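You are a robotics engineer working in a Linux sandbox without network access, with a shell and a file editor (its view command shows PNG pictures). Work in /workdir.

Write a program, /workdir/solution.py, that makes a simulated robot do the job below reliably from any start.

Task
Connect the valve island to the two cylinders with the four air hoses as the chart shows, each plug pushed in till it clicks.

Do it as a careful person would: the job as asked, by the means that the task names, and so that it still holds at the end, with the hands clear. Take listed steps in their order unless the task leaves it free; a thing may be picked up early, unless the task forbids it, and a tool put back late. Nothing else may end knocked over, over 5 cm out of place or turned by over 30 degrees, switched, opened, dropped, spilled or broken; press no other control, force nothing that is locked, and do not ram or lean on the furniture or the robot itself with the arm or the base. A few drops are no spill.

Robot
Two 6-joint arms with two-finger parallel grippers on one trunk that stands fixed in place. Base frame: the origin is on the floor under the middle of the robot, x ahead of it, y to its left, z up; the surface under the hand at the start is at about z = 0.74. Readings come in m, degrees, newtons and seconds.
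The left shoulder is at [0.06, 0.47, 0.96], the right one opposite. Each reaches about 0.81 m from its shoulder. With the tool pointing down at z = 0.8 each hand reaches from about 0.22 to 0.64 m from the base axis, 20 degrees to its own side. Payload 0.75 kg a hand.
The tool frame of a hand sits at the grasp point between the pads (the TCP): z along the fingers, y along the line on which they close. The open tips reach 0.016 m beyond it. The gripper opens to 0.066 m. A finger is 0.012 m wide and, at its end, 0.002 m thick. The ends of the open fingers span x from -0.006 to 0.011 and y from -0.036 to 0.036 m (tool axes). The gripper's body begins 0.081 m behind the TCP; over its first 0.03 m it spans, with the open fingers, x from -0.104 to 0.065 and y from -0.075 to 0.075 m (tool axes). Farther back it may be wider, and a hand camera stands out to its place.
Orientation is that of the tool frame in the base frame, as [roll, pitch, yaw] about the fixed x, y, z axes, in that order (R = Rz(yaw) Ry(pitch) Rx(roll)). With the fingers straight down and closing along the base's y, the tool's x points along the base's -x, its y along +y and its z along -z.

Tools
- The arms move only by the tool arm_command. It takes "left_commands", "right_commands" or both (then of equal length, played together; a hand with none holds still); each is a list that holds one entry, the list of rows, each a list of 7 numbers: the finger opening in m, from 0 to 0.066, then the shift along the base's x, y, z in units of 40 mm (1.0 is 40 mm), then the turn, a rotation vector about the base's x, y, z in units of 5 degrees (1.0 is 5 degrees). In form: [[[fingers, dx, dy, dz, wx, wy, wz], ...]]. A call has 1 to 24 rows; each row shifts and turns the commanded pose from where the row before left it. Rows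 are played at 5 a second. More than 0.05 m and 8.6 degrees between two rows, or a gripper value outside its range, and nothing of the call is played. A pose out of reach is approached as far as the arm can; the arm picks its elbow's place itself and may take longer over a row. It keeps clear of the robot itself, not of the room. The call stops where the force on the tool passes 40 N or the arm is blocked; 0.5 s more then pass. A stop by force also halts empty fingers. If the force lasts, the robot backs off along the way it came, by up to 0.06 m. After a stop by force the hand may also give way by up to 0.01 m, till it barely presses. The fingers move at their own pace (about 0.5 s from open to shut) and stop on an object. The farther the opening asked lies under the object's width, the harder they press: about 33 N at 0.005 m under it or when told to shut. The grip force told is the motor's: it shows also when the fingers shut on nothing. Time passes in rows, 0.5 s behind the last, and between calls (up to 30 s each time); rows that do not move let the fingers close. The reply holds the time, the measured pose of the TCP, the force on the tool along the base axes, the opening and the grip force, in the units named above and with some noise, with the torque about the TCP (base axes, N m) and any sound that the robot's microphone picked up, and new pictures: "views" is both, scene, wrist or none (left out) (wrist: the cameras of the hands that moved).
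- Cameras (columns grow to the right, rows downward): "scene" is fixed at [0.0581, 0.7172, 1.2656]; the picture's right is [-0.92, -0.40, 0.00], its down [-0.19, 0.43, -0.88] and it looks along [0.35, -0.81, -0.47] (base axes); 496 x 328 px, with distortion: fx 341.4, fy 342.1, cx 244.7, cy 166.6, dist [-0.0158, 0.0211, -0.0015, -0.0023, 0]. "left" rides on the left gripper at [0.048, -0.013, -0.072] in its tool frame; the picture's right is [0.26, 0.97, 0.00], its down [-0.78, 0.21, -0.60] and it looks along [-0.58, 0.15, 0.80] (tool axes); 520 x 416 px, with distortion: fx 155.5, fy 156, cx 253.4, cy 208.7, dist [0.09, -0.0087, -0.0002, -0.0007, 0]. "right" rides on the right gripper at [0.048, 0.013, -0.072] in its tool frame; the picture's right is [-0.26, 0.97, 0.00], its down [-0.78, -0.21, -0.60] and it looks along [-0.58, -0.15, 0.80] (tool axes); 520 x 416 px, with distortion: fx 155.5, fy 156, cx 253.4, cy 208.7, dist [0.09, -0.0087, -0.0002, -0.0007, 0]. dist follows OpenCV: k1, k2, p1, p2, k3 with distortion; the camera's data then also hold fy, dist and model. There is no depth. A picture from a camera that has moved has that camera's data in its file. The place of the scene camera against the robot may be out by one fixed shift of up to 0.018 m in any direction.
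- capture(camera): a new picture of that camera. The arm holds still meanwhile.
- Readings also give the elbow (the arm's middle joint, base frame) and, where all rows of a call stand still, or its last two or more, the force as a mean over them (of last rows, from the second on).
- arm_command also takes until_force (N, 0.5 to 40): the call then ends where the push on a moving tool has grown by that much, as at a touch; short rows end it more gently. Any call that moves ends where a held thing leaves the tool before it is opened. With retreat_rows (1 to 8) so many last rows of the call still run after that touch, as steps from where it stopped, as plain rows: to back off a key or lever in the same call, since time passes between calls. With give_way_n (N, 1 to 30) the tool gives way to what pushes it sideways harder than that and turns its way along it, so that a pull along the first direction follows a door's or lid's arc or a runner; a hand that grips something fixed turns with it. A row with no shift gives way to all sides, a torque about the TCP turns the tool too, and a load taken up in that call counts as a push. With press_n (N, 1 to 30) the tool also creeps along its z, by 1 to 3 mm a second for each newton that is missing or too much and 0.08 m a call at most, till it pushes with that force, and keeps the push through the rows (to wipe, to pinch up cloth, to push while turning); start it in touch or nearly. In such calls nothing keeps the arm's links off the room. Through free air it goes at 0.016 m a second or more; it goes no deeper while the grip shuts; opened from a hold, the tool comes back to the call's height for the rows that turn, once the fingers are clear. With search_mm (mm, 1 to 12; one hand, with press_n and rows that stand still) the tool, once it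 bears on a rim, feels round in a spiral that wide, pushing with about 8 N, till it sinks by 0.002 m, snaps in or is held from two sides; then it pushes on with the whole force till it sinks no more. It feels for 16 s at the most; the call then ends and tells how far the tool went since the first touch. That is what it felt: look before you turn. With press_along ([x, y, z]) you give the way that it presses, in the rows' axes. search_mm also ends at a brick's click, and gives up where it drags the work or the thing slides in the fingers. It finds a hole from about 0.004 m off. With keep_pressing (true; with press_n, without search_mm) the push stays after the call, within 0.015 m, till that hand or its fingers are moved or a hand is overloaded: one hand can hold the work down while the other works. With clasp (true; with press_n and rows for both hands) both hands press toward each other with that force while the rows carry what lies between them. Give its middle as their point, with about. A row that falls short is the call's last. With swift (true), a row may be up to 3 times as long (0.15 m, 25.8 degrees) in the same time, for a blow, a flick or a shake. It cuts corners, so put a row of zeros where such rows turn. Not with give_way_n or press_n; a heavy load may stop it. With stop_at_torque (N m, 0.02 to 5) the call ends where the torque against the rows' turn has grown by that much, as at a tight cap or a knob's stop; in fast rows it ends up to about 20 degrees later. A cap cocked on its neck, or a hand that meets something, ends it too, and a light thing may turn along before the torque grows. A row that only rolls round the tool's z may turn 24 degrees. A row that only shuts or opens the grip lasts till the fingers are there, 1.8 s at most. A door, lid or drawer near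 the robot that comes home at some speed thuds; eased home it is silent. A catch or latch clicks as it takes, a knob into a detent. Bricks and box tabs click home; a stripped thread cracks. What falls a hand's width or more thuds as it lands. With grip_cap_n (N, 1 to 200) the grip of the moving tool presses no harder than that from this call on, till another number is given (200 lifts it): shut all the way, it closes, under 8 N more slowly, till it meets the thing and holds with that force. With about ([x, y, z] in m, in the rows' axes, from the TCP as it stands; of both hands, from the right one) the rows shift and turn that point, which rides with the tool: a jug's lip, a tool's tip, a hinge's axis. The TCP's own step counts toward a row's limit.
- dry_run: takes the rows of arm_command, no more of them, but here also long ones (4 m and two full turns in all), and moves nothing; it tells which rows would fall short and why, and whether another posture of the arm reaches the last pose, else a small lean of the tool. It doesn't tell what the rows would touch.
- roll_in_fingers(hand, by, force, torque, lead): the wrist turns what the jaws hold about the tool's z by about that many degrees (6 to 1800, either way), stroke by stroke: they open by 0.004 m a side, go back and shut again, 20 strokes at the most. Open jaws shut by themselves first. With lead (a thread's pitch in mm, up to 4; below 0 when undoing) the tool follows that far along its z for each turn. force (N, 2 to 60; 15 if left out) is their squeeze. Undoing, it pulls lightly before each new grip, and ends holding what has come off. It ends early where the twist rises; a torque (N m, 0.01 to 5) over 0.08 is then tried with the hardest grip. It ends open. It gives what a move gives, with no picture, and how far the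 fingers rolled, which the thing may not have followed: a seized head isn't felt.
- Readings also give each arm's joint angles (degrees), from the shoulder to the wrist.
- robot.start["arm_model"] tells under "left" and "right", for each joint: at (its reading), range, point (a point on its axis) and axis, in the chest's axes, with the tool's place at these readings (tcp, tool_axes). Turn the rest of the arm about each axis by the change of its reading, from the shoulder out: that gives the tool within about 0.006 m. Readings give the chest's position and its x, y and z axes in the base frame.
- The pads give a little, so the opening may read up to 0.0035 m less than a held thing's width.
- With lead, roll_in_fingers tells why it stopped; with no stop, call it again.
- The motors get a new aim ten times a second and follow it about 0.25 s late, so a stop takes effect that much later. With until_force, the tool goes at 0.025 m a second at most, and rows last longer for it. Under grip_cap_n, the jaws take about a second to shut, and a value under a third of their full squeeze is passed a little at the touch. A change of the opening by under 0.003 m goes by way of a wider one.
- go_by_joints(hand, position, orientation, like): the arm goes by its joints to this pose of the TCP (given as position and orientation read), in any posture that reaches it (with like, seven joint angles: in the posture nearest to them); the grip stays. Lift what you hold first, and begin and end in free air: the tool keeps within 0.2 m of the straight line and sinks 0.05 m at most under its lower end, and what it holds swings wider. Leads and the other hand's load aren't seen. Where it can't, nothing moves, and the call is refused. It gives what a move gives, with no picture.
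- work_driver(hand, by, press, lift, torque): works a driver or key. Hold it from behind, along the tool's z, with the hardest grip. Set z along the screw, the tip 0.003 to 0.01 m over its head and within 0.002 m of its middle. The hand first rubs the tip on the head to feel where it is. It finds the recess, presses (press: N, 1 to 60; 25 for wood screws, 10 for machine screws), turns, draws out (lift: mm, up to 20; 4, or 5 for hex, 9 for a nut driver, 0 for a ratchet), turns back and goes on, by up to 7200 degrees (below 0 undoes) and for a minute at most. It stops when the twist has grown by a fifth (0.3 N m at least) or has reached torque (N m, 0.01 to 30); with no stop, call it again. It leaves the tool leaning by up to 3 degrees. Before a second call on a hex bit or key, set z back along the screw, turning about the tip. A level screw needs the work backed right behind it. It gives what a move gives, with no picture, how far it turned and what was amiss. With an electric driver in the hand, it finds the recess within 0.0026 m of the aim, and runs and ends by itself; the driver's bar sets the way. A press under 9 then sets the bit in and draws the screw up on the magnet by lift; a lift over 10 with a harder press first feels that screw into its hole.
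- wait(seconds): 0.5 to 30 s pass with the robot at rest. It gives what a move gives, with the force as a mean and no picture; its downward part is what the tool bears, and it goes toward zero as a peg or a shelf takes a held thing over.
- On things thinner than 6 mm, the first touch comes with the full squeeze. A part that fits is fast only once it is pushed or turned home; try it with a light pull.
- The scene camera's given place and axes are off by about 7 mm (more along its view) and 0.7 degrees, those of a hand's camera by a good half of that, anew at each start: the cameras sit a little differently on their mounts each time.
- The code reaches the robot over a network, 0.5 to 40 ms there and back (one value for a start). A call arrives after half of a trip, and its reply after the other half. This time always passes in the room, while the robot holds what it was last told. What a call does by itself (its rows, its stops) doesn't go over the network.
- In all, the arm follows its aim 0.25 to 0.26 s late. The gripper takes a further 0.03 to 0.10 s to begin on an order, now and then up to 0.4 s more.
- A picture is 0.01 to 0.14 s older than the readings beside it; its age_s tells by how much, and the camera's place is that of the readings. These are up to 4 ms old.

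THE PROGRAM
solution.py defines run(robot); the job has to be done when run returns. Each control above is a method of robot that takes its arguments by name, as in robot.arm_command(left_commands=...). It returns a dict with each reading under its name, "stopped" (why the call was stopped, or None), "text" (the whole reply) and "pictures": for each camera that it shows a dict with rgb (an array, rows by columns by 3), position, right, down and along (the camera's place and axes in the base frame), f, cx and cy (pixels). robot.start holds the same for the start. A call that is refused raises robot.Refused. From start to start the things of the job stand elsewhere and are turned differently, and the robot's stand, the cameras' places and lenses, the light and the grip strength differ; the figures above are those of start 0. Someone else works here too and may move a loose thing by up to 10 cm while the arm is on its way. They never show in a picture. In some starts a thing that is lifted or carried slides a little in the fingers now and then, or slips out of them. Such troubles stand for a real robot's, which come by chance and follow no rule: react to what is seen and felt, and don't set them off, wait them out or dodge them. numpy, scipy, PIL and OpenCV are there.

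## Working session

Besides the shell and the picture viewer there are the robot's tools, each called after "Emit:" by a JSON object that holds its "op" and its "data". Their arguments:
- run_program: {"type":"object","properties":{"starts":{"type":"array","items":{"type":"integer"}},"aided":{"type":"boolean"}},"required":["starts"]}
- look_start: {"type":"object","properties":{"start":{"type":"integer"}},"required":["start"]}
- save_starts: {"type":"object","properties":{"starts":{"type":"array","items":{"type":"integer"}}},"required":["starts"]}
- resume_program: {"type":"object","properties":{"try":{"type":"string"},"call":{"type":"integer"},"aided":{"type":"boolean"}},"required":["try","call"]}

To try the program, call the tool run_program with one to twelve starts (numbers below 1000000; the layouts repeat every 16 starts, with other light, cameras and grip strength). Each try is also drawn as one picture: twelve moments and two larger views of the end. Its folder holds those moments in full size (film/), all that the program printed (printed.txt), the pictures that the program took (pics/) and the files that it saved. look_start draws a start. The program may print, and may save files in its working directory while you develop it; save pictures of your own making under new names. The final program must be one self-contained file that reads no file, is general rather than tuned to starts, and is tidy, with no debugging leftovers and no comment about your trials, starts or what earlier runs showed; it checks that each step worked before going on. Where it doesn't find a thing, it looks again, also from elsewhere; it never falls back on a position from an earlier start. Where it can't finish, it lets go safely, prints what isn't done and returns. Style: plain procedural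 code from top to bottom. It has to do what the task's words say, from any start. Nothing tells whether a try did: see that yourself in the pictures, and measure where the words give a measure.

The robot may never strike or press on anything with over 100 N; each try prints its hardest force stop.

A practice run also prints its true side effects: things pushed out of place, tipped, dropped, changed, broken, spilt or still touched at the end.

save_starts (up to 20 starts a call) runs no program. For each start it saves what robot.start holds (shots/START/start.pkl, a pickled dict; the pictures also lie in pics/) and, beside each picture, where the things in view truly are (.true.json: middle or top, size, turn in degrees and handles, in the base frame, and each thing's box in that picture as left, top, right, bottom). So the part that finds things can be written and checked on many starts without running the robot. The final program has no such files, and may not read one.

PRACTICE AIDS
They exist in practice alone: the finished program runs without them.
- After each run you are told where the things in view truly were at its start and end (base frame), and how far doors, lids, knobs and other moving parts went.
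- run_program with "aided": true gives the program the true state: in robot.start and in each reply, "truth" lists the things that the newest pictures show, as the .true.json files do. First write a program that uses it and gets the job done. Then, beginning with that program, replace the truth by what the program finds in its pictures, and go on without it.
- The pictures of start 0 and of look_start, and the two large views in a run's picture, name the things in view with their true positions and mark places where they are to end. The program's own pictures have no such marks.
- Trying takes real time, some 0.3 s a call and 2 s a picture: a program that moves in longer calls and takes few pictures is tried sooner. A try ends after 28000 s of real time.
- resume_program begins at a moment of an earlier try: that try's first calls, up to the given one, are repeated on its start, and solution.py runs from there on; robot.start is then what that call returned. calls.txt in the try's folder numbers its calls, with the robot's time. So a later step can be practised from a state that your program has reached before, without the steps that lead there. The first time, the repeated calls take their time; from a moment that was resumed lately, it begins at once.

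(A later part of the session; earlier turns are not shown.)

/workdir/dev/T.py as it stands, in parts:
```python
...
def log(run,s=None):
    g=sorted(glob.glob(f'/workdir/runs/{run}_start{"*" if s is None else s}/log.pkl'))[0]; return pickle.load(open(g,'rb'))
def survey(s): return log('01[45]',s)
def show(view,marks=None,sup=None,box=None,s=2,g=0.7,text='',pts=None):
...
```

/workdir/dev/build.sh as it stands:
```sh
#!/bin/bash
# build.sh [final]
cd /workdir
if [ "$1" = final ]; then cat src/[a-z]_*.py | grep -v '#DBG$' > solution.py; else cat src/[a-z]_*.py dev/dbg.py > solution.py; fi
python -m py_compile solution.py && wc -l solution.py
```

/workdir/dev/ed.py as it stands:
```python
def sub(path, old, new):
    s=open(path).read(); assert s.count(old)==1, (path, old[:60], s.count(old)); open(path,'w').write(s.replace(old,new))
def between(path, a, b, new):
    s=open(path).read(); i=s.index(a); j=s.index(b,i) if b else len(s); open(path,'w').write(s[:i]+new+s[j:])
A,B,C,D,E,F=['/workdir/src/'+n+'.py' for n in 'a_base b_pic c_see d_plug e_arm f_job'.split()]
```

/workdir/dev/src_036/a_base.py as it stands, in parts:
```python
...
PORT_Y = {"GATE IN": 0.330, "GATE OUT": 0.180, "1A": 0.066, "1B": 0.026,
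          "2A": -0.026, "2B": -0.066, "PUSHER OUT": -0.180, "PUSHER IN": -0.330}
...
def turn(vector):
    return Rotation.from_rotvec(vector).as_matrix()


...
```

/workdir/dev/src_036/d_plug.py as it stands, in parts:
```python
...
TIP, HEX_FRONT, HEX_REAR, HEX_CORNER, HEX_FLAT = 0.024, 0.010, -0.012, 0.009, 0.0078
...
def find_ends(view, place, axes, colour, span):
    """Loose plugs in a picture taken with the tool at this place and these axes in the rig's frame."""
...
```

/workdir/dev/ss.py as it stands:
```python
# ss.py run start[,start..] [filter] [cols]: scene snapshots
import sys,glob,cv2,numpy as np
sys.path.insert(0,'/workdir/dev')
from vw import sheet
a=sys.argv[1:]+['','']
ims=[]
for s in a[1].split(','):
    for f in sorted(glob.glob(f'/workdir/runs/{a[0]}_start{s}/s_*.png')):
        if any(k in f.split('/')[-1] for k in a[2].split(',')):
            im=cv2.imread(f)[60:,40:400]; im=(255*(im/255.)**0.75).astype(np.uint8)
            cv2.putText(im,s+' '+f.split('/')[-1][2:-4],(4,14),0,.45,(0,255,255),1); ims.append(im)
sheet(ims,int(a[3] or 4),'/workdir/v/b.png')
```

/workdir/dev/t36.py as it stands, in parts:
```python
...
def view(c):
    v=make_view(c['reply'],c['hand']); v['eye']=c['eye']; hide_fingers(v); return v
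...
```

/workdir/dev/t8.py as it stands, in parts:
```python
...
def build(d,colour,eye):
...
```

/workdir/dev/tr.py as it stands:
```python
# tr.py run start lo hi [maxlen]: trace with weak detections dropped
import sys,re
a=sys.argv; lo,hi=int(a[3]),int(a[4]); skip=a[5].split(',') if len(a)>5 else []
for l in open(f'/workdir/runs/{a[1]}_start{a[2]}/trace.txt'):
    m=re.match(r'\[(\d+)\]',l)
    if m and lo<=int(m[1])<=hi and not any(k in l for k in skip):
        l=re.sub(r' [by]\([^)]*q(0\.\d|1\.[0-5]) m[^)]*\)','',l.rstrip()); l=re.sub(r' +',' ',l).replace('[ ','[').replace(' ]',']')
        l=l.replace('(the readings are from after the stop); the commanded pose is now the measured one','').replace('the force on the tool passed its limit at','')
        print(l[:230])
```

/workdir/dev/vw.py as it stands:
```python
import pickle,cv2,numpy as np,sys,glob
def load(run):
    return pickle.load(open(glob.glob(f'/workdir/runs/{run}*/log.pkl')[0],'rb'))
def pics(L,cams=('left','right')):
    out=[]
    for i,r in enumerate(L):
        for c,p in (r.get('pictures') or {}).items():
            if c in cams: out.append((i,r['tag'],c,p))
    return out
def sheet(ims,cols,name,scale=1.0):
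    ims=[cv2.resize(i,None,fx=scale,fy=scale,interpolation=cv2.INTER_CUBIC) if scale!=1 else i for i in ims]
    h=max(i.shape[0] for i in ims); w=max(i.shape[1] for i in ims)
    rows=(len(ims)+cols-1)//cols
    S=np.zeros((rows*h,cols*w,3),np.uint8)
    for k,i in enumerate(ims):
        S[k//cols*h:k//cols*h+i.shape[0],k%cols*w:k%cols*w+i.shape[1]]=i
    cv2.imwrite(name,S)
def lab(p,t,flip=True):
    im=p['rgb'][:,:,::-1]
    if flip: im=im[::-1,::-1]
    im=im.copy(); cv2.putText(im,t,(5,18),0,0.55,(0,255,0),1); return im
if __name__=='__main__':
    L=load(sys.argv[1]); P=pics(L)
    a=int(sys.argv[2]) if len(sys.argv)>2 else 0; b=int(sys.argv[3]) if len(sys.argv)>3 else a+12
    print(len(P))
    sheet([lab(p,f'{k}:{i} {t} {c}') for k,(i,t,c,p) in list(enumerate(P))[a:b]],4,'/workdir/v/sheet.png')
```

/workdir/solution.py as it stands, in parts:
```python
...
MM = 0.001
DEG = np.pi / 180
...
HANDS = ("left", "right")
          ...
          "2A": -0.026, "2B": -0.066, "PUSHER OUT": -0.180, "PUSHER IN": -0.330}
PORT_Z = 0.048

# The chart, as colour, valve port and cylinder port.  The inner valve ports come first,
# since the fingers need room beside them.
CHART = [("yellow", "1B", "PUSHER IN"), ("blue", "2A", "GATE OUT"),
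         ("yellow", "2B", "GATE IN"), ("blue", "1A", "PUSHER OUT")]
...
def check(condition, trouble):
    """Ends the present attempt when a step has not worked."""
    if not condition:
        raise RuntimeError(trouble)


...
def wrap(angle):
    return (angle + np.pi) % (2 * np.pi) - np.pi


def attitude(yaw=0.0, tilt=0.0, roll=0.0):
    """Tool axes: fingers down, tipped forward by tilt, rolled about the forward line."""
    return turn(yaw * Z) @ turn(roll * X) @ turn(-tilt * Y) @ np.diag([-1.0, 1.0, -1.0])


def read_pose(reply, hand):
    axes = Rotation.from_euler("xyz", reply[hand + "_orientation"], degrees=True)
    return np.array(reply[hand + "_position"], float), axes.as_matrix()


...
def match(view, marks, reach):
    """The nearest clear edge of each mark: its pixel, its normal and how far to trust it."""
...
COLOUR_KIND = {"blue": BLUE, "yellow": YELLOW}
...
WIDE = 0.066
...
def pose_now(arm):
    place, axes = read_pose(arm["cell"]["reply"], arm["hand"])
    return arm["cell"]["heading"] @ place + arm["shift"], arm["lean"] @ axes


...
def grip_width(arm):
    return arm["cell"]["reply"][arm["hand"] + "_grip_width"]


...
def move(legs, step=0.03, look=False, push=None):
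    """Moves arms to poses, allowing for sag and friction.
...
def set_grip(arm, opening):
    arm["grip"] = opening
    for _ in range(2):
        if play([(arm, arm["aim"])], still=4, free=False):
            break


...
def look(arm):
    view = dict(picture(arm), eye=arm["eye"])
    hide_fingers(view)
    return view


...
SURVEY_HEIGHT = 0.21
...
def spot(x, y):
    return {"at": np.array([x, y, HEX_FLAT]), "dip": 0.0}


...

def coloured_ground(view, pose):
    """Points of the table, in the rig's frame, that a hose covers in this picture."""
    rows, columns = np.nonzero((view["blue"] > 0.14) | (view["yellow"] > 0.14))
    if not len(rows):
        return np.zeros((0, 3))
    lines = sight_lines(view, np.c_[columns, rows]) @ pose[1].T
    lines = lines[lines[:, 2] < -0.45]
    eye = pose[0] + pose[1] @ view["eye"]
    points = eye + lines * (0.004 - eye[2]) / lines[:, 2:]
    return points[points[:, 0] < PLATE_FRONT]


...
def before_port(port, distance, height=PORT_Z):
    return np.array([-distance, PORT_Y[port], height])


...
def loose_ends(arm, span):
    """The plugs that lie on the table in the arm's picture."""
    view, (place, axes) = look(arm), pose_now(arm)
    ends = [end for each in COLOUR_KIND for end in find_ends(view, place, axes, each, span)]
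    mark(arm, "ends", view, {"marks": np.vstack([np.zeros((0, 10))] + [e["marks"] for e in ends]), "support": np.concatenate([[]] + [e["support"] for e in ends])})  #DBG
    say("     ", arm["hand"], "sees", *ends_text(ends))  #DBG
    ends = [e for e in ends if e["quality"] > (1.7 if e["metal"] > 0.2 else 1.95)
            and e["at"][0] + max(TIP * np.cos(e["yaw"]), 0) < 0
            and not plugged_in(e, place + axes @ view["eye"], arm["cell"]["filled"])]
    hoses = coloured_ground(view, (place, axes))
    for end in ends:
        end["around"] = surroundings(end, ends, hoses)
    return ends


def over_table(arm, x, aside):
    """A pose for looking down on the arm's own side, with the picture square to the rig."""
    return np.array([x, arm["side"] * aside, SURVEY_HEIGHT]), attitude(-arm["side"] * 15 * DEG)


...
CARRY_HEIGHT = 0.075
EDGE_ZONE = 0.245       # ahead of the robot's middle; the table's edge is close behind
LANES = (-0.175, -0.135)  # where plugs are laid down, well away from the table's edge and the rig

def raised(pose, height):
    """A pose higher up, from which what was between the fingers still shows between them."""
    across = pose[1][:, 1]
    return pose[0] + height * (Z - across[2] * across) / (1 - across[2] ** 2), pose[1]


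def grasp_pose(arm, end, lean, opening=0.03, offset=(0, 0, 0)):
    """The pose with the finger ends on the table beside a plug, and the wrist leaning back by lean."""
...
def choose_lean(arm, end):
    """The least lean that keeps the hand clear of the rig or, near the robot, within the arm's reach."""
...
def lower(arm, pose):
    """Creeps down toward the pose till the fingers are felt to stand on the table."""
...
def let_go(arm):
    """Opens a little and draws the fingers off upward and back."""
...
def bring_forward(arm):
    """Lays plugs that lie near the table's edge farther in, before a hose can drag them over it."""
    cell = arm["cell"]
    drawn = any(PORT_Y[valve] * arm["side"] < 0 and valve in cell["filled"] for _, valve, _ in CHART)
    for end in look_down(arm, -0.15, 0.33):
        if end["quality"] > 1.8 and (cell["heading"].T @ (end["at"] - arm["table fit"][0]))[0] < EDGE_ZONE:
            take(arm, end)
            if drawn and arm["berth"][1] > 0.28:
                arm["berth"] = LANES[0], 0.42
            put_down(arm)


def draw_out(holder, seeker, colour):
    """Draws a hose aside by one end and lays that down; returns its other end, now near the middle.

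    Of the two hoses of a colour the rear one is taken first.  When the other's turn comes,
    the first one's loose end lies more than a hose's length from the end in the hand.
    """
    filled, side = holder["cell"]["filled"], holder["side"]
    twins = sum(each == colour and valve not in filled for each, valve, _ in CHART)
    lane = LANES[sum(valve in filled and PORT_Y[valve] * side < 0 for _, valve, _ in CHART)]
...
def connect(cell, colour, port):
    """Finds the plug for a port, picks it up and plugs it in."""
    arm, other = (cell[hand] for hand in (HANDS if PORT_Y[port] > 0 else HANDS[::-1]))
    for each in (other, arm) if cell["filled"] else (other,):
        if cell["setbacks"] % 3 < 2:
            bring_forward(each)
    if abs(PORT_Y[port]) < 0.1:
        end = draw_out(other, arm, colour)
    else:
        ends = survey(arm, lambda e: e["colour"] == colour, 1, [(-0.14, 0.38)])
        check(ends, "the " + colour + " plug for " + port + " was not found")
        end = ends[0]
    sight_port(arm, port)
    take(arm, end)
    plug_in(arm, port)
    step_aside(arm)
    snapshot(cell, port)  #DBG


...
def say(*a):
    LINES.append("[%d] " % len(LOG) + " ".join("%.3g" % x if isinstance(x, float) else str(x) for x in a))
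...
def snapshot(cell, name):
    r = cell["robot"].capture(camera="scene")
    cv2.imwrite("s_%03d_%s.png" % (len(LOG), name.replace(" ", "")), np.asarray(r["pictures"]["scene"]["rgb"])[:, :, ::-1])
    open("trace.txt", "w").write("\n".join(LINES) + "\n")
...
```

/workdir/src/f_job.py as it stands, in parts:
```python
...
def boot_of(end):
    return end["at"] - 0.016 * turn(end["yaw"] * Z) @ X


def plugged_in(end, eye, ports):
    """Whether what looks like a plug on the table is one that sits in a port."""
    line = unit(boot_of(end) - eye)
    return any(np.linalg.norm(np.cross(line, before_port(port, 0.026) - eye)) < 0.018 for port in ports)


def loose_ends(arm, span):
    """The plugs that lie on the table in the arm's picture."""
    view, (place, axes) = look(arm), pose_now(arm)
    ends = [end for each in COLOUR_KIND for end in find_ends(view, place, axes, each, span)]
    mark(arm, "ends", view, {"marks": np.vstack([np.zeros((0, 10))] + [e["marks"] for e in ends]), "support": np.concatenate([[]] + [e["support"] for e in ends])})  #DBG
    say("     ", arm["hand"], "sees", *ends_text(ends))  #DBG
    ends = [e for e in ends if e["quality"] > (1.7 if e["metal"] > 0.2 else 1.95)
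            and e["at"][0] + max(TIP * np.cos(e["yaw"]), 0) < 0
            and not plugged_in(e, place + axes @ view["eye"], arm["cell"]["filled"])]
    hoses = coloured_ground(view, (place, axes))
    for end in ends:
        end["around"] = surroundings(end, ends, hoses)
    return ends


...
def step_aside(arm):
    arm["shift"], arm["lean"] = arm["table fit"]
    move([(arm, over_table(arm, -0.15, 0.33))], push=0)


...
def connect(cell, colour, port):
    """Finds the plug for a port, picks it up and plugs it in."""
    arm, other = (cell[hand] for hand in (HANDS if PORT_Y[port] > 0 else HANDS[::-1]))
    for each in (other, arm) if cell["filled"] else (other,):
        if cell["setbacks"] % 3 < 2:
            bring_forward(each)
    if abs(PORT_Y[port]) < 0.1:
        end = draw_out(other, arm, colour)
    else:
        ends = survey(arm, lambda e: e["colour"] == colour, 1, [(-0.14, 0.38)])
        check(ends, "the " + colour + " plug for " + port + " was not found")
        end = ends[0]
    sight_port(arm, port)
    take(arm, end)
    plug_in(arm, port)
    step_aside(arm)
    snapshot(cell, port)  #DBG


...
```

```bash
cd /workdir; cat > /tmp/e2.py <<'EOF'
exec(open('/workdir/dev/ed.py').read())
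between(F,"def boot_of(","def plugged_in(","")
between(D,"def distinct(","def find_ends(",'''def boot_of(end):
    return end["at"] - 0.016 * turn(end["yaw"] * Z) @ X


def distinct(ends, gap=0.013):
    """Of sightings that share a boot, only the best; the best come first."""
    kept = []
    for end in sorted(ends, key=lambda e: -e["quality"]):
        if all(np.linalg.norm((boot_of(end) - boot_of(other))[:2]) > gap for other in kept):
            kept.append(end)
    return kept


''')
EOF
python /tmp/e2.py; python dev/tr.py 036 262 535 560 zzz | head -30; python dev/tr.py 026 31 430 450 zzz | head -20; ls runs/026_start31 runs/036_start262 | head -70; python dev/ss.py 036 262 "" 4
```

```text
[535] push 12 [8.2 0.5 -0.1] F[-19 -1 1] 0.0165 False
[536] push 15 [11.6 0.3 0.4] F[-20 -1 -1] 0.0165 False
[537] push 18 [14.1 0.5 0.8] F[-26 -1 -1] 0.0168 True
[538] seat [15. 0.5 0.8] F[-25 -2 0]
[539] RESULT PUSHER IN
[544] right sees y(10 -325 11.9 y-2 q2.2 m0.4)
[545] left sees
[546] left sees
[547] left sees b(14 169 7.7 y1 q2.2 m0.4) b(-154 9 7.7 y38 q1.7 m0.3) b(-29 178 7.8 y159 q1.7 m0.2) y(88 115 10.1 y62 q2.0 m0.5) y(70 90 8.1 y147 q1.7 m0.4)
[548] left sees b(-5 36 7.8 y0 q2.3 m0.4) b(-20 148 7.7 y-85 q2.0 m0.3) y(-35 2 8.0 y138 q2.0 m0.2)
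[549] left sees b(0 188 11.5 y0 q2.5 m0.7) b(-1 59 11.2 y5 q1.6 m0.4) b(-170 -18 7.8 y-94 q1.6 m0.3) y(103 90 7.7 y-22 q1.9 m0.5) y(89 126 8.0 y63 q1.6 m0.2) y(-165 -18 7.7 y76 q1.6 m0.2)
[550] left sees b(9 188 11.8 y0 q2.3 m0.5) b(-7 43 7.6 y-100 q2.1 m0.5) b(-43 55 7.7 y-175 q1.6 m0.2) b(-167 -12 10.7 y-87 q1.6 m0.5) y(-16 21 8.1 y149 q2.0 m0.4) y(111 92 7.6 y-23 q1.9 m0.5) y(-171 -14 7.7 y112 q1.8 m0.5) y(77 84
[551] left sees b(-25 160 8.0 y103 q1.9 m0.3)
[552] left sees
[553] rig [3.7 1. -0.2] [-0.6 -1. -0.2] edge 0.976 ring 0.986 all 125
[554] left sees b(-17 96 7.7 y-132 q2.1 m0.2) b(-3 142 7.7 y99 q1.7 m0.4) b(0 6 7.8 y83 q1.6 m0.3) y(15 64 7.7 y2 q1.9 m0.4) y(-20 42 7.7 y-147 q1.9 m0.1)
[554] FAILED a plug was no longer where it had been seen
[430] push 8 [5.6 0.4 -0.1] F[-12 -1 -3] 0.0165 False
[431] push 12 [8.6 0.4 0.1] F[-16 -1 -3] 0.0165 False
[432] push 15 [10.4 0.3 -0.2] F[-23 -3 0] 0.0165 False
[433] push 18 [14.3 0.3 -0.4] F[-26 -2 -3] 0.0165 True
[434] seat [14.4 0.5 -0.3] F[-24 -4 1]
[435] RESULT PUSHER OUT
[440] right sees
[441] right sees b(49 -151 7.5 y-5 q2.2 m0.3) b(21 -176 7.6 y-89 q1.8 m0.5) b(-196 0 7.7 y-72 q1.8 m0.2)
[442] right sees
[443] right sees b(17 -172 7.7 y-1 q2.3 m0.4) y(128 -67 7.8 y20 q1.8 m0.6) y(81 -80 7.8 y151 q1.6 m0.4) y(127 -75 7.9 y44 q1.6 m0.4)
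[444] right sees b(30 -177 7.6 y1 q2.4 m0.5) b(-209 -7 7.7 y-75 q1.6 m0.2) y(36 -42 7.7 y-13 q2.1 m0.4) y(85 -81 7.7 y176 q1.7 m0.6) y(-194 44 7.8 y20 q1.7 m0.4) y(-174 30 7.8 y-13 q1.6 m0.1) y(-15 -45 7.7 y-169 q1.6 m0.3)
[445] right sees
[446] right sees
[446] FAILED the yellow plug for PUSHER IN was not found
runs/026_start31:
calls.txt
film
film.png
log.pkl
pics
printed.txt
s_064_1B.png
s_145_fail.png
s_183_2A.png
s_252_fail.png
s_312_2B.png
s_370_1A.png
s_406_GATEOUT.png
s_439_PUSHEROUT.png
s_450_fail.png
s_461_fail.png
s_472_fail.png
s_483_fail.png
s_494_fail.png
solution.py
trace.txt

runs/036_start262:
calls.txt
film
film.png
log.pkl
pics
printed.txt
s_025_fail.png
s_088_1B.png
s_178_fail.png
s_219_2A.png
s_274_fail.png
s_308_fail.png
s_374_2B.png
s_435_1A.png
s_471_GATEOUT.png
s_507_PUSHEROUT.png
s_543_PUSHERIN.png
s_560_fail.png
s_579_fail.png
s_594_fail.png
s_613_fail.png
s_632_fail.png
s_649_fail.png
solution.py
trace.txt
```

View /workdir/v/b.png

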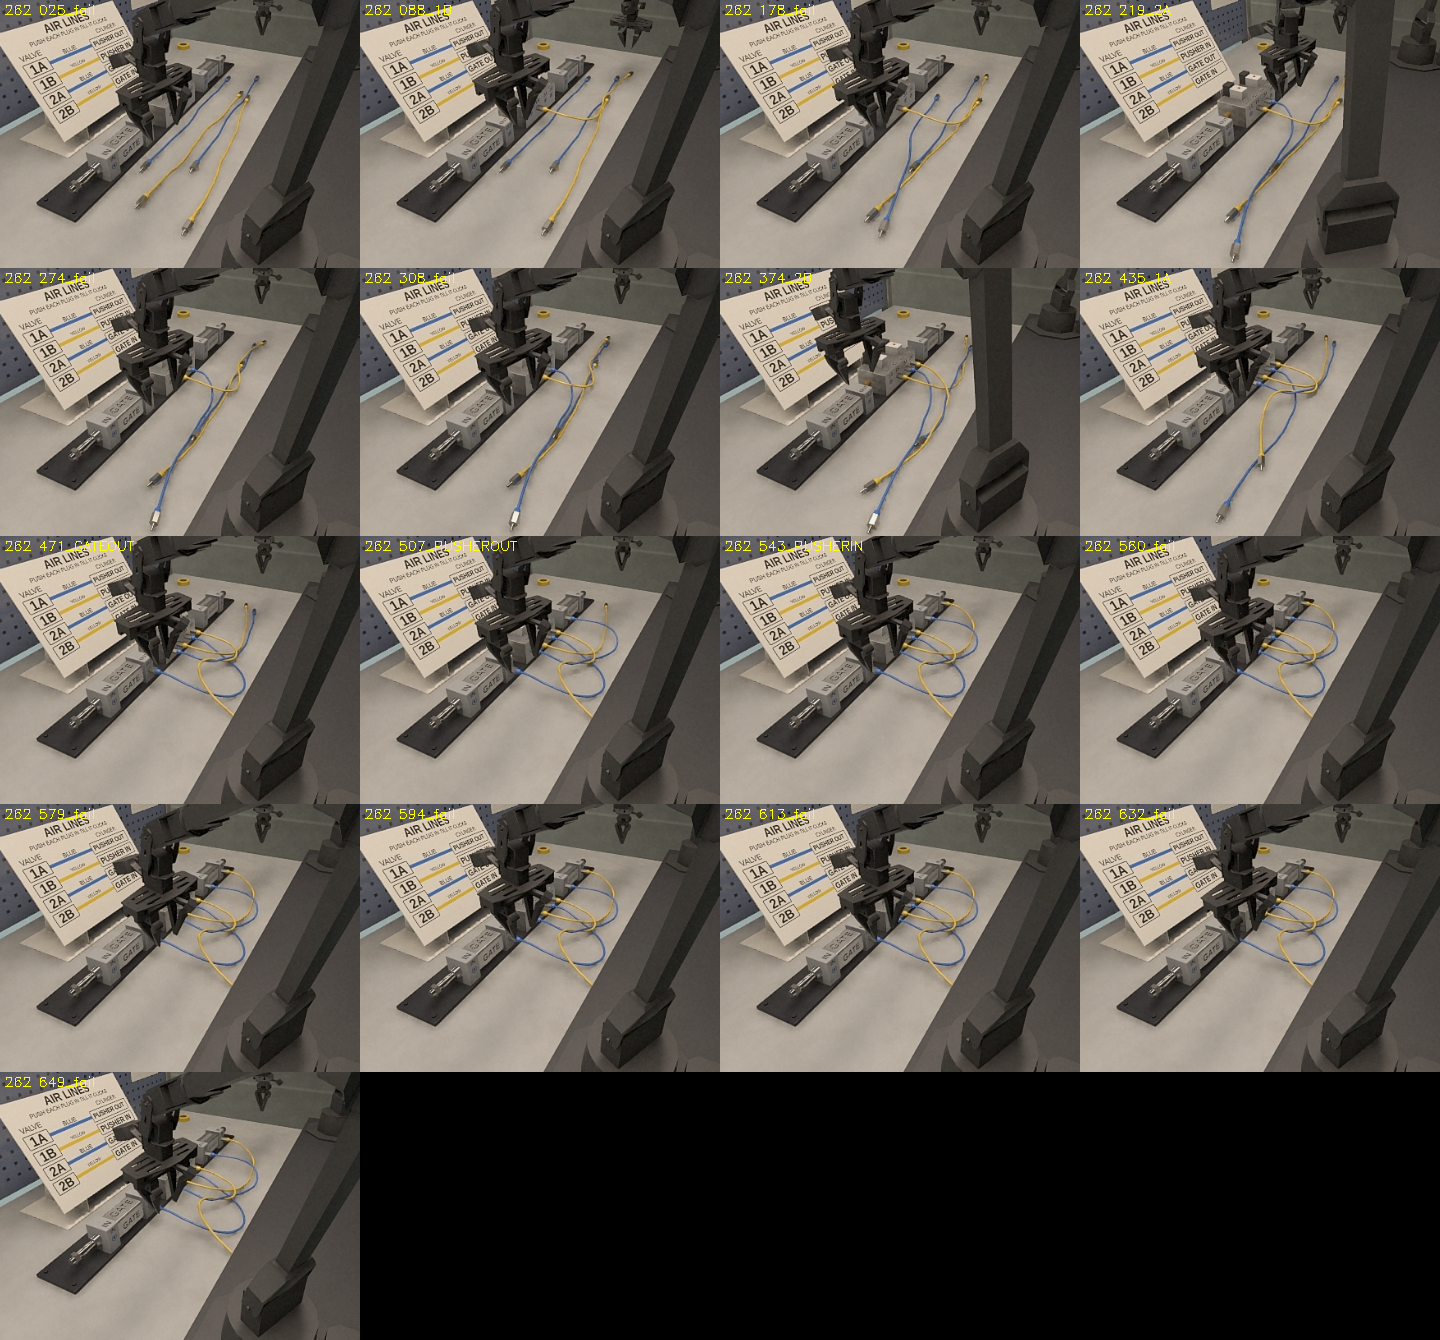

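```bash
cd /workdir; cat > /tmp/e3.py <<'EOF'
exec(open('/workdir/dev/ed.py').read())
sub(A,"PORT_Z = 0.048\n","PORT_Z = 0.048\nTABLE_EDGE = -0.27\n")
sub(F,'''def coloured_ground(view, pose):''','''def coloured_ground(view, pose, colours):''')
sub(F,'''np.nonzero((view["blue"] > 0.14) | (view["yellow"] > 0.14))''','''np.nonzero(np.max([view[each] for each in colours], axis=0) > 0.14)''')
sub(F,"coloured_ground(view, (place, axes))","coloured_ground(view, (place, axes), COLOUR_KIND)")
between(F,"def over_table(","def survey(",'''def over_table(arm, x, aside, tilt=0.0):
    """A pose for looking down on the arm's own side, with the picture square to the rig."""
    return np.array([x, arm["side"] * aside, SURVEY_HEIGHT]), turn(-tilt * Y) @ attitude(-arm["side"] * 15 * DEG)


def look_down(arm, x, aside, tilt=0.0):
    """The plugs on the arm's own side, as seen from over this spot."""
    arm["shift"], arm["lean"] = arm["table fit"]
    arm["grip"] = WIDE
    move([(arm, over_table(arm, x, aside, tilt))], look=True)
    return [e for e in loose_ends(arm, 0.3) if arm["side"] * (e["at"][1] + 0.12 * np.sin(e["yaw"])) > 0]


''')
sub(F,'''EDGE_ZONE = 0.245       # ahead of the robot's middle; the table's edge is close behind\n''','''LOOK_BACK = -12 * DEG   # brings the table's edge into the picture\n''')
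sub(F,'''    for end in look_down(arm, -0.15, 0.33):
        if end["quality"] > 1.8 and (cell["heading"].T @ (end["at"] - arm["table fit"][0]))[0] < EDGE_ZONE:
''','''    for end in look_down(arm, -0.15, 0.33, LOOK_BACK):
        if end["quality"] > 1.8 and end["at"][0] < TABLE_EDGE + 0.05:
''')
sub(F,'''def draw_out(holder''','''def stretch(points, near):
    """The stretch of hose nearest to a place, described like a plug that lies there and points inward."""
    check(len(points), "a hose was no longer where it had been seen")
    nearest = points[np.linalg.norm(points - near, axis=1).argmin()]
    points = points[np.linalg.norm(points - nearest, axis=1) < 0.02]
    run = np.linalg.svd(points - points.mean(0), full_matrices=False)[2][0]
    return dict(spot(*points.mean(0)[:2]), yaw=0.5 * wrap(2 * np.arctan2(run[1], run[0])))


def haul_in(arm, colour, valve):
    """If the hose from this valve port hangs over the table's edge, lays it back on the table."""
    side, anchor = arm["side"], before_port(valve, 0.035)
    look_down(arm, -0.17, 0.17, LOOK_BACK)
    points = coloured_ground(look(arm), pose_now(arm), [colour])
    parts = [stretch(points, point) for point in points[np.abs(points[:, 0] - TABLE_EDGE) < 0.005]]
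    say("  edge", [(p["at"][:2] / MM, int(p["yaw"] / DEG)) for p in parts[::4]])  #DBG
    parts = [part for part in parts if abs(part["yaw"]) < 60 * DEG and side * part["at"][1] > -0.08]
    if not parts:
        return
    part = max(parts, key=lambda p: side * p["at"][1])
    part = stretch(points, part["at"] + 0.045 * turn(part["yaw"] * Z) @ X)
    lean = choose_lean(arm, part)
    for height, arm["grip"] in ((0.09, 0.045), (0.04, 0.034)):
        move([(arm, raised(grasp_pose(arm, part, lean), height))], look=True)
        part = stretch(coloured_ground(look(arm), pose_now(arm), [colour]), part["at"])
        say("  hose", part["at"] / MM, part["yaw"] / DEG, lean / DEG)  #DBG
    lower(arm, grasp_pose(arm, part, lean, arm["grip"]))
    arm["thinnest"] = 0.002
    set_grip(arm, 0.0)
    say("  hose gripped", grip_width(arm))  #DBG
    snapshot(arm["cell"], "haul0")  #DBG
    # The grip swings up and round the port on less than the hose's length, so nothing is pulled tight.
    radius = 0.88 * np.linalg.norm(part["at"] - anchor)
    high = anchor + min(radius, 0.23) * np.array([-0.35, side * 0.3, 0.88])
    move([(arm, (high, attitude(-side * 45 * DEG)))], 0.015)
    snapshot(arm["cell"], "haul1")  #DBG
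    low = anchor * [1, 1, 0] + radius * np.array([-0.45, side * 0.89, 0]) + 0.03 * Z
    move([(arm, (low, attitude(-side * 90 * DEG)))], 0.015)
    snapshot(arm["cell"], "haul2")  #DBG
    let_go(arm)
    snapshot(arm["cell"], "haul3")  #DBG


def draw_out(holder''')
sub(F,'''    else:
        ends = survey(arm, lambda e: e["colour"] == colour, 1, [(-0.14, 0.38)])
''','''    else:
        if cell["setbacks"]:
            haul_in(arm, colour, next(valve for _, valve, each in CHART if each == port))
        ends = survey(arm, lambda e: e["colour"] == colour, 1, [(-0.14, 0.38)])
''')
EOF
python /tmp/e3.py
cat > dev/resume.py <<'EOF'
# resume.py run start logindex setbacks: builds a debug solution that carries on from that moment of a run
import sys,re,subprocess
sys.path.insert(0,'/workdir/dev')
from T import *
run,s,i,setb=sys.argv[1],int(sys.argv[2]),int(sys.argv[3]),int(sys.argv[4])
L=log(run,s); r=L[i]
calls=[l.split() for l in open(f'/workdir/runs/{run}_start{s}/calls.txt')]
call=[c for c in calls if abs(float(c[1])-r['time_s'])<0.06 and c[3]=='arm_command'][-1][0]
filled=[m[2] for l in open(f'/workdir/runs/{run}_start{s}/trace.txt') if (m:=re.match(r'\[(\d+)\] RESULT (.*)',l)) and int(m[1])<=i]
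# heading and table fit from the marks of survey views
data={'filled':filled,'setbacks':setb,'model':L[0]['arm_model']}
ms={h:[(k,m) for k,q in enumerate(L) for m in q.get('marks',[]) if m['hand']==h and m['tag']=='ends'] for h in HANDS}
P=np.array([read_pose(L[k],'left')[0] for k,m in ms['left']]); Q=np.array([m['now'][0] for k,m in ms['left']])
a,b=P[:,:2]-P[:,:2].mean(0),Q[:,:2]-Q[:,:2].mean(0)
H=turn(np.arctan2((a[:,0]*b[:,1]-a[:,1]*b[:,0]).sum(),(a*b).sum())*Z); data['heading']=H
for h in HANDS:
    k,m=ms[h][0]; p,ax=read_pose(L[k],h)
    data[h]={'eye':m['eye'],'table fit':(m['now'][0]-H@p,m['now'][1]@ax.T),'aim':r['aims'][h],'sag':r['sag'][h]}
subprocess.run('/workdir/dev/build.sh')
open('/workdir/solution.py','a').write(f'''
PRESET = pickle.loads({pickle.dumps(data)!r})
_new_cell = new_cell
def new_cell(robot):
    robot.start["arm_model"] = PRESET["model"]
    cell = _new_cell(robot)
    for k in ("filled", "setbacks", "heading"): cell[k] = PRESET[k]
    for h in HANDS:
        cell[h].update(PRESET[h]); cell[h]["shift"], cell[h]["lean"] = cell[h]["table fit"]
    return cell
SETBACKS = 4
''')
print('call',call,filled,np.degrees(np.arctan2(H[1,0],H[0,0])))
EOF
python dev/resume.py 036 262 543 1
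```

```text
1414 solution.py
call 631 ['1B', '2A', '2B', '1A', 'GATE OUT', 'PUSHER OUT', 'PUSHER IN'] 0.4711789099905326
```

Emit:
{"op": "resume_program", "data": {"try": "036_start262", "call": 631, "aided": true}}

```text
start 262: the program ran to its end; ended at 1066 s after 107 calls; force stops 0; side effects: none; picture: runs/037_start262/film.png
truly, at the start (base frame, m): blue hose middle [0.429, -0.027, 0.744]; hose plug middle [0.428, 0.263, 0.748], turned 0.0 degrees; hose plug middle [0.431, -0.317, 0.748], turned -180.0 degrees; yellow hose middle [0.354, 0.076, 0.744]; hose plug middle [0.367, 0.365, 0.748], turned -2.0 degrees; hose plug middle [0.342, -0.214, 0.748], turned 177.0 degrees; blue hose middle [0.321, -0.08, 0.744]; hose plug middle [0.314, 0.21, 0.748], turned 1.0 degrees; hose plug middle [0.328, -0.37, 0.748], turned -179.0 degrees; yellow hose middle [0.24, 0.099, 0.744]; hose plug middle [0.244, 0.389, 0.748], turned -1.0 degrees; hose plug middle [0.237, -0.191, 0.748], turned 179.0 degrees
truly, at the end (base frame, m): blue hose middle [0.312, 0.087, 0.761]; hose plug middle [0.455, 0.18, 0.788], turned -90.0 degrees; hose plug middle [0.455, -0.026, 0.788], turned -90.0 degrees; yellow hose middle [0.334, -0.151, 0.763]; hose plug middle [0.455, 0.026, 0.788], turned -90.0 degrees; hose plug middle [0.455, -0.33, 0.788], turned -90.0 degrees; blue hose middle [0.33, -0.036, 0.768]; hose plug middle [0.454, 0.067, 0.788], turned 86.0 degrees; hose plug middle [0.455, -0.18, 0.788], turned 90.0 degrees; yellow hose middle [0.352, 0.11, 0.779]; hose plug middle [0.455, 0.329, 0.788], turned -67.0 degrees; hose plug middle [0.455, -0.066, 0.788], turned -90.0 degrees
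Setback: the fingers missed the plug
All eight plugs have clicked in.
calls 88 real 334 s
```

```bash
cd /workdir; python dev/tr.py 037 262 0 70 "creep,push"; python dev/ss.py 037 262 "" 4
```

```text
[1] right sees y(10 -324 11.3 y-1 q2.3 m0.5)
[2] left sees b(-162 50 7.6 y88 q1.6 m0.3) y(-307 242 7.8 y158 q1.9 m0.0)
[3] left sees b(14 186 7.7 y-5 q2.3 m0.4) b(-11 78 10.5 y77 q2.2 m0.6) b(-45 56 7.7 y177 q1.6 m0.3) b(-171 -14 9.6 y-91 q1.6 m0.5) y(3 15 11.7 y-1 q2.3 m0.5) y(-173 -12 7.7 y99 q2.0 m0.4) y(-306 238 7.8 y156 q1.9 m0.1) y(88 124 10
[3] edge [(array([-277.5, 227.6]), -12), (array([-279. , 228.3]), -14), (array([-277.6, 227.9]), -14), (array([-276.1, 227.4]), -13), (array([-273.9, 226.8]), -12), (array([-275.4, 227.5]), -15), (array([-273.4, 226.8]), -14), (ar
[4] hose [-238.4 209.2 7.8] -20.1 -24
[5] hose [-240.5 207.8 7.8] -20.1 -24
[7] lower [1.7 -0.9 10.5] F[0 1 2]
[8] lower [2.6 -2.8 9.6] F[2 -2 3]
[9] lower [0.9 -1. 6.2] F[1 -1 4]
[10] lower [0.5 -0.6 3.8] F[1 -1 3]
[11] lower [0.5 -0.3 1.6] F[2 1 8]
[12] lower [0.7 -0.3 1.5] F[-3 4 20]
[14] hose gripped 0.0042
[20] left sees b(4 171 11.6 y-4 q2.4 m0.5) b(-192 4 10.1 y-138 q1.7 m0.4) y(-197 261 7.7 y149 q2.6 m0.7) y(76 122 7.7 y110 q1.8 m0.4) y(99 83 11.1 y-7 q1.8 m0.5)
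[21] rig [3.6 0.9 -0.1] [-0.6 -1. -0.2] edge 0.965 ring 0.975 all 125
[22] left sees y(-193 261 10.7 y150 q2.7 m0.7)
[22] left take yellow [-193.2 261.5 10.7] 150 lean 0 room [30. 8.5] berth -0.1 0.262
[23] left sees y(-196 258 7.8 y150 q2.5 m0.6)
[25] lower [-0.8 0.7 12.5] F[2 -1 4]
[26] lower [-0.5 1.5 8.2] F[-1 1 4]
[27] lower [-1.3 1.8 5.5] F[-3 3 3]
[28] lower [-1.2 1.8 2.2] F[-3 3 4]
[29] lower [-0.5 0.9 0.7] F[-5 7 11]
[30] lower [-0.2 0.9 0.6] F[-8 12 29]
[31] down [-0.4 1.1 0.8] F[1 -3 -5] seen z 7.8 dip 11
[32] grasped [21.8 -0. 7.4] off [-0.3 1.3 0.9] 0
[32] FAILED the fingers missed the plug
[41] left sees b(12 185 7.8 y-3 q2.4 m0.5) b(-13 43 10.9 y-90 q2.2 m0.6) b(-193 0 7.8 y-136 q1.8 m0.5) y(-165 277 10.4 y137 q2.4 m0.8) y(1 15 11.4 y0 q2.4 m0.5) y(-187 -30 7.8 y115 q2.0 m0.5) y(77 82 10.4 y-111 q1.6 m0.2) y(89 127
[41] edge []
[42] left sees b(-6 37 7.9 y-6 q2.3 m0.3) b(-38 175 7.8 y156 q2.0 m0.2) y(-168 273 10.4 y136 q2.3 m0.4) y(-9 -1 10.7 y-5 q2.0 m0.2)
[43] rig [3.7 1. 0.2] [-0.5 -1.2 -0.1] edge 0.97 ring 0.975 all 130
[44] left sees y(-166 273 10.3 y137 q2.5 m0.6)
[44] left take yellow [-166.7 273.7 10.3] 138 lean 0 room [30. 30.] berth -0.15 0.274
[45] left sees y(-165 271 10.2 y136 q2.8 m0.8)
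[47] lower [1.2 1.7 12.1] F[-2 4 3]
[48] lower [0.6 -0.2 8.7] F[-2 1 4]
[49] lower [0.5 -0.5 5.9] F[-2 2 3]
[50] lower [0.4 -0.4 3.] F[-2 1 4]
[51] lower [1. -1. 1.] F[0 0 3]
[52] lower [1.5 -1.4 -1.2] F[0 0 4]
[53] lower [1.7 -1.5 -2.2] F[-1 2 15]
[54] down [1.7 -1.5 -2.2] F[-1 -2 0] seen z 10.2 dip 16
[55] grasped [-3.7 0. 8.6] off [2.1 -1.3 -1.9] 0.0156
[58] left held [-6.5 0.3 7.5] tilt 13.4 yaw 1.1 roll -8 boot 0.61 metal 0.73 tip 1.27 w 15.6 reach 19.1
[58] try GATE IN 0 -0.3 error [0. 0. 0.] roll -0
[59] rig [-1.4 -0.3 -0.2] [-0.4 -0.3 -0.2] edge 0.996 ring 0.941 all 80
[62] rig [0.9 0.1 -0.4] [0.1 0. 0.1] edge 0.996 ring 0.964 all 75
[62] seen [-7.1 0.3 -0.5] TRUE [457. 1.3 1.] yaw 3 pitch 0
```

View /workdir/v/b.png

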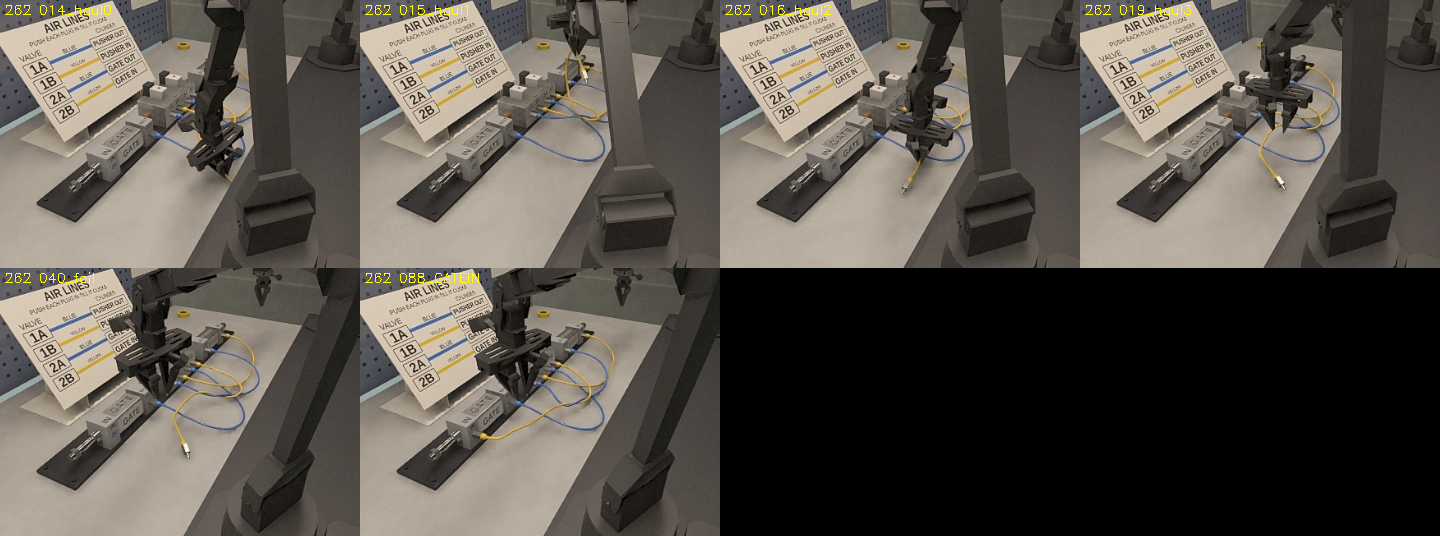

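```bash
cd /workdir; cat > /tmp/e4.py <<'EOF'
exec(open('/workdir/dev/ed.py').read())
between(F,"def haul_in(","    look_down(arm, -0.17, 0.17",'''def haul_in(arm, colour):
    """If a hose that is not yet connected hangs over the table's edge, lays it back on the table."""
    side = arm["side"]
    valve, port = next(line[1:] for line in CHART if line[0] == colour and side * PORT_Y[line[2]] > 0)
    if port in arm["cell"]["filled"]:
        return
''')
sub(F,'side * part["at"][1] > -0.08]','side * part["at"][1] > -0.05]')
sub(F,'''    radius = 0.88''','''    anchor = before_port(valve, 0.035)
    radius = 0.88''')
sub(F,'''        if cell["setbacks"]:
            haul_in(arm, colour, next(valve for _, valve, each in CHART if each == port))
''','')
sub(F,'''    for each in (other, arm) if cell["filled"] else (other,):
        if cell["setbacks"] % 3 < 2:
''','''    for each in (other, arm):
        if cell["setbacks"] % 2:
            haul_in(each, colour)
            step_aside(each)
        if cell["setbacks"] % 3 < 2 and (cell["filled"] or each is other):
''')
sub(F,'''            and e["at"][0] + max(TIP * np.cos(e["yaw"]), 0) < 0
''','''            and TABLE_EDGE - 0.03 < e["at"][0] < -max(TIP * np.cos(e["yaw"]), 0)
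''')
EOF
python /tmp/e4.py; python dev/resume.py 026 31 439 1
```

```text
1419 solution.py
call 482 ['1B', '2A', '2B', '1A', 'GATE OUT', 'PUSHER OUT'] 2.901137170621964
```

Emit:
{"op": "resume_program", "data": {"try": "026_start31", "call": 482, "aided": true}}

```text
start 31: the program ran to its end; ended at 903 s after 173 calls; force stops 1, the hardest at 53 N; side effects: none; picture: runs/038_start31/film.png
truly, at the start (base frame, m): blue hose middle [0.4, -0.089, 0.744]; hose plug middle [0.399, 0.201, 0.748], turned 0.0 degrees; hose plug middle [0.402, -0.379, 0.748], turned -180.0 degrees; yellow hose middle [0.368, 0.074, 0.744]; hose plug middle [0.399, 0.363, 0.748], turned -6.0 degrees; hose plug middle [0.337, -0.214, 0.748], turned 174.0 degrees; blue hose middle [0.281, -0.083, 0.744]; hose plug middle [0.282, 0.207, 0.748], turned 0.0 degrees; hose plug middle [0.282, -0.373, 0.748], turned -179.0 degrees; yellow hose middle [0.284, 0.105, 0.746]; hose plug middle [0.238, 0.383, 0.748], turned -1.0 degrees; hose plug middle [0.434, -0.127, 0.748], turned -132.0 degrees
truly, at the end (base frame, m): blue hose middle [0.315, -0.056, 0.761]; hose plug middle [0.455, 0.066, 0.788], turned -90.0 degrees; hose plug middle [0.455, -0.18, 0.788], turned -90.0 degrees; yellow hose middle [0.242, 0.062, 0.706]; hose plug middle [0.454, 0.026, 0.788], turned -91.0 degrees; blue hose middle [0.319, 0.058, 0.761]; hose plug middle [0.455, -0.026, 0.788], turned -89.0 degrees; yellow hose middle [0.243, -0.077, 0.688]; hose plug middle [0.455, -0.066, 0.788], turned 90.0 degrees
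Setback: the yellow plug for PUSHER IN was not found
Setback: the yellow plug for PUSHER IN was not found
Setback: the yellow plug for PUSHER IN was not found
Setback: the yellow plug for PUSHER IN was not found
Not connected: GATE IN, PUSHER IN
calls 129 real 688 s
```

```bash
cd /workdir; python dev/tr.py 038 31 0 130 "creep,push"; python dev/ss.py 038 31 "" 4
```

```text
[1] left sees b(5 38 7.6 y0 q2.2 m0.4) b(3 170 7.7 y-3 q2.2 m0.4) y(-216 318 7.6 y61 q2.2 m0.6) y(98 70 7.6 y-24 q1.9 m0.5) y(55 87 7.8 y-168 q1.6 m0.3)
[1] edge [(array([-275.2, -8.7]), -8), (array([-276.1, -8.5]), -8), (array([-274.7, -8.8]), -8), (array([-275.6, -8.5]), -8), (array([-274. , -8.9]), -7), (array([-272.4, -9.1]), -7), (array([-273.4, -8.9]), -7), (array([-271.9, -
[2] hose [-235. 32.4 7.8] -58 -28
[3] hose [-234.4 35.5 7.8] -58.6 -28
[5] lower [1.1 2.5 11.3] F[-1 2 3]
[6] lower [0.2 3. 6.6] F[-3 6 3]
[7] lower [-0.8 1.4 2.4] F[-4 8 2]
[8] lower [-0.1 0.5 -0.7] F[-4 6 3]
[9] lower [-0.2 -0.6 -2.7] F[-3 4 3]
[10] lower [-0.3 -0.6 -5.6] F[-4 9 5]
[11] lower [-0.2 -0.6 -5.6] F[-5 10 11]
[12] lower [0. -0.5 -5.7] F[-3 8 16]
[14] hose gripped 0.0053
[21] left sees
[22] right sees b(31 -171 7.7 y1 q2.3 m0.4) b(-217 36 7.9 y158 q1.8 m0.3) y(35 -32 7.6 y-1 q2.2 m0.4) y(-10 -36 7.8 y-176 q1.9 m0.3) y(-249 42 7.6 y-160 q1.9 m0.3) y(-193 49 7.9 y0 q1.7 m0.2) y(116 -105 10.7 y-60 q1.7 m0.3)
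[22] edge [(array([-274.5, 1.1]), 71), (array([-273. , 5.3]), 69), (array([-271.4, 8.9]), 66), (array([-269.7, 12.8]), 65), (array([-264.9, 35.7]), -85), (array([-273.4, 4.2]), 70), (array([-271.9, 7.5]), 67), (array([-270.2, 11.6
[23] hose [-261.3 17.8 7.8] -45.9 -24
[24] hose [-264.2 13.2 7.8] -53.6 -24
[26] lower [1.9 -1.8 6.2] F[5 13 1]
[27] SHORT 1
[27] lower [1.9 -1.8 6.2] F[6 12 1]
[28] SHORT 1
[28] lower [1.9 -1.8 6.3] F[6 12 -1]
[29] SHORT 1
[29] lower [1.9 -1.8 6.3] F[6 12 0]
[30] SHORT 1
[30] lower [1.8 -1.8 6.3] F[4 12 0]
[31] SHORT 1
[31] lower [1.8 -1.9 6.3] F[5 11 0]
[32] SHORT 1
[32] lower [1.8 -1.9 6.3] F[5 10 0]
[33] lower [1.8 -1.9 6.3] F[4 10 -1]
[34] SHORT 1
[34] lower [1.7 -2. 6.3] F[5 9 -1]
[35] SHORT 1
[35] lower [1.6 -2. 6.3] F[3 8 -1]
[36] SHORT 1
[36] lower [1.6 -2. 6.3] F[4 8 -1]
[37] SHORT 1
[37] lower [1.5 -2.1 6.3] F[4 7 -1]
[38] SHORT 1
[38] lower [1.5 -2.1 6.3] F[4 8 0]
[39] SHORT 1
[39] lower [1.4 -2.1 6.3] F[3 7 -1]
[41] hose gripped 0.005
[48] right sees
[49] right sees b(47 -150 7.5 y0 q2.3 m0.4) b(-208 0 7.7 y-113 q1.9 m0.4) b(23 -176 7.6 y-80 q1.8 m0.4) y(118 -61 8.1 y-151 q1.8 m0.6) y(106 -70 7.7 y175 q1.7 m0.5)
[50] right sees
[51] right sees b(21 -172 7.8 y5 q2.3 m0.7) b(-24 -179 7.8 y-161 q1.6 m0.2) y(118 -74 10.9 y14 q1.8 m0.5) y(125 -76 7.7 y45 q1.6 m0.4)
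[52] right sees b(28 -177 7.7 y1 q2.4 m0.5) b(-217 -7 7.8 y-104 q1.9 m0.4) b(-201 36 9.6 y54 q1.6 m0.5) y(33 -38 7.6 y0 q2.2 m0.4) y(-15 -27 7.8 y154 q1.7 m0.2) y(84 -79 7.7 y-179 q1.6 m0.6)
[53] right sees
[54] right sees
[55] right sees
[55] FAILED the yellow plug for PUSHER IN was not found
[62] right sees
[63] right sees b(17 -171 7.7 y-2 q2.3 m0.4) y(129 -66 7.8 y19 q1.8 m0.6)
[64] right sees b(29 -176 7.6 y0 q2.4 m0.5) b(-215 -11 9.2 y-99 q1.7 m0.2) b(-228 20 10.7 y-172 q1.6 m0.2) y(26 -39 11.8 y5 q2.2 m0.4) y(104 -62 9.5 y83 q1.7 m0.4) y(116 -112 8.0 y-81 q1.6 m0.3) y(-24 -27 7.7 y158 q1.6 m0.2)
[65] right sees
[66] right sees
[67] right sees
[68] right sees b(47 -150 7.5 y0 q2.3 m0.4) b(9 -168 7.8 y-105 q2.1 m0.4) b(-203 -1 7.7 y-97 q2.0 m0.4) y(115 -58 8.0 y-155 q1.7 m0.5) y(129 -87 8.1 y-98 q1.6 m0.4)
[68] FAILED the yellow plug for PUSHER IN was not found
[75] left sees b(-4 173 11.3 y6 q2.3 m0.5) b(6 38 7.7 y1 q2.2 m0.3) b(-225 20 7.7 y74 q1.8 m0.3) y(98 71 7.6 y-24 q1.9 m0.5) y(82 107 7.8 y75 q1.7 m0.3) y(64 63 10.2 y-104 q1.6 m0.3)
[75] edge [(array([-273.2, -115.1]), -17), (array([-273.3, -114.7]), -18), (array([-275. , -113.6]), -22), (array([-272.5, -115.]), -16), (array([-274. , -114.1]), -20), (array([-271.5, -115.3]), -14), (array([-273. , -114.5]), -1
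[76] hose [-243.9 1.5 7.8] 45.3 -20
[77] hose [-249.3 4.9 7.8] 55.3 -20
[79] lower [1.3 -0.6 10.5] F[2 -3 2]
[80] lower [1.2 0. 9.1] F[1 0 2]
[81] lower [0.9 -0.3 6.5] F[1 0 3]
[82] lower [1. -0.7 4.4] F[0 -3 3]
[83] lower [0.8 -0.4 2.8] F[2 -2 3]
[84] SHORT 1
[84] lower [0.8 -0.4 2.6] F[2 -2 2]
[85] SHORT 1
[85] lower [0.7 -0.3 2.5] F[1 -2 2]
[86] SHORT 1
[86] lower [0.7 -0.2 2.3] F[1 -2 4]
[87] SHORT 1
[87] lower [0.6 -0.1 2.2] F[2 -1 3]
[88] lower [0.7 -0.6 1.4] F[1 -2 3]
[89] lower [0.7 -0.3 0.3] F[3 -2 9]
[91] hose gripped 0.0034
[98] left sees
[99] right sees b(29 -172 7.7 y2 q2.3 m0.4) b(-210 -5 7.7 y-91 q1.8 m0.3) b(-220 11 7.7 y-121 q1.6 m0.2) y(28 -35 11.8 y8 q2.2 m0.4) y(99 -84 8.0 y163 q1.6 m0.4)
[99] edge [(array([-273.3, 38.5]), 86), (array([-272.9, 43.3]), 83), (array([-272.2, 48.1]), 80), (array([-271.5, 51.8]), 78), (array([-273.9, 31.6]), 89), (array([-273.6, 35.5]), 87), (array([-273.2, 40.2]), 85), (array([-272.7, 
[101] right sees
[102] right sees b(21 -172 7.8 y4 q2.3 m0.7) y(118 -73 10.9 y16 q1.9 m0.5)
[103] right sees b(22 -176 11.7 y-2 q2.5 m0.6) b(-216 -7 7.7 y-100 q1.7 m0.3) y(25 -40 11.7 y5 q2.3 m0.4) y(96 -67 10.4 y102 q1.6 m0.4)
[104] right sees
[105] right sees
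[106] right sees
[107] right sees b(47 -150 7.5 y-1 q2.3 m0.4) b(9 -169 7.8 y-107 q1.9 m0.3) b(-209 3 7.8 y-116 q1.8 m0.5) y(136 -89 7.9 y-80 q1.7 m0.4) y(113 -59 7.8 y-154 q1.6 m0.5) y(102 -72 10.6 y166 q1.6 m0.4)
[108] right sees
[108] FAILED the yellow plug for PUSHER IN was not found
[115] left sees
[116] right sees
[117] right sees b(29 -177 7.5 y0 q2.4 m0.4) b(32 5 11.0 y-1 q1.9 m0.6) b(-13 -185 11.5 y-151 q1.7 m0.2) b(-202 20 7.7 y48 q1.7 m0.5) y(26 -41 11.9 y2 q2.2 m0.4) y(100 -68 10.3 y94 q1.7 m0.4)
[118] right sees
[119] right sees
[120] right sees
[121] right sees b(47 -150 7.5 y0 q2.3 m0.5) b(10 -168 7.8 y-104 q1.9 m0.3) b(-203 -1 7.7 y-98 q1.9 m0.4) y(105 -72 11.4 y167 q1.7 m0.5) y(118 -62 8.1 y-148 q1.7 m0.5)
[122] right sees
[123] right sees b(21 -172 7.7 y4 q2.4 m0.7) b(-21 -180 11.6 y-152 q1.6 m0.2) y(117 -74 11.1 y13 q1.8 m0.5) y(126 -76 7.8 y44 q1.6 m0.4)
[123] FAILED the yellow plug for PUSHER IN was not found
```

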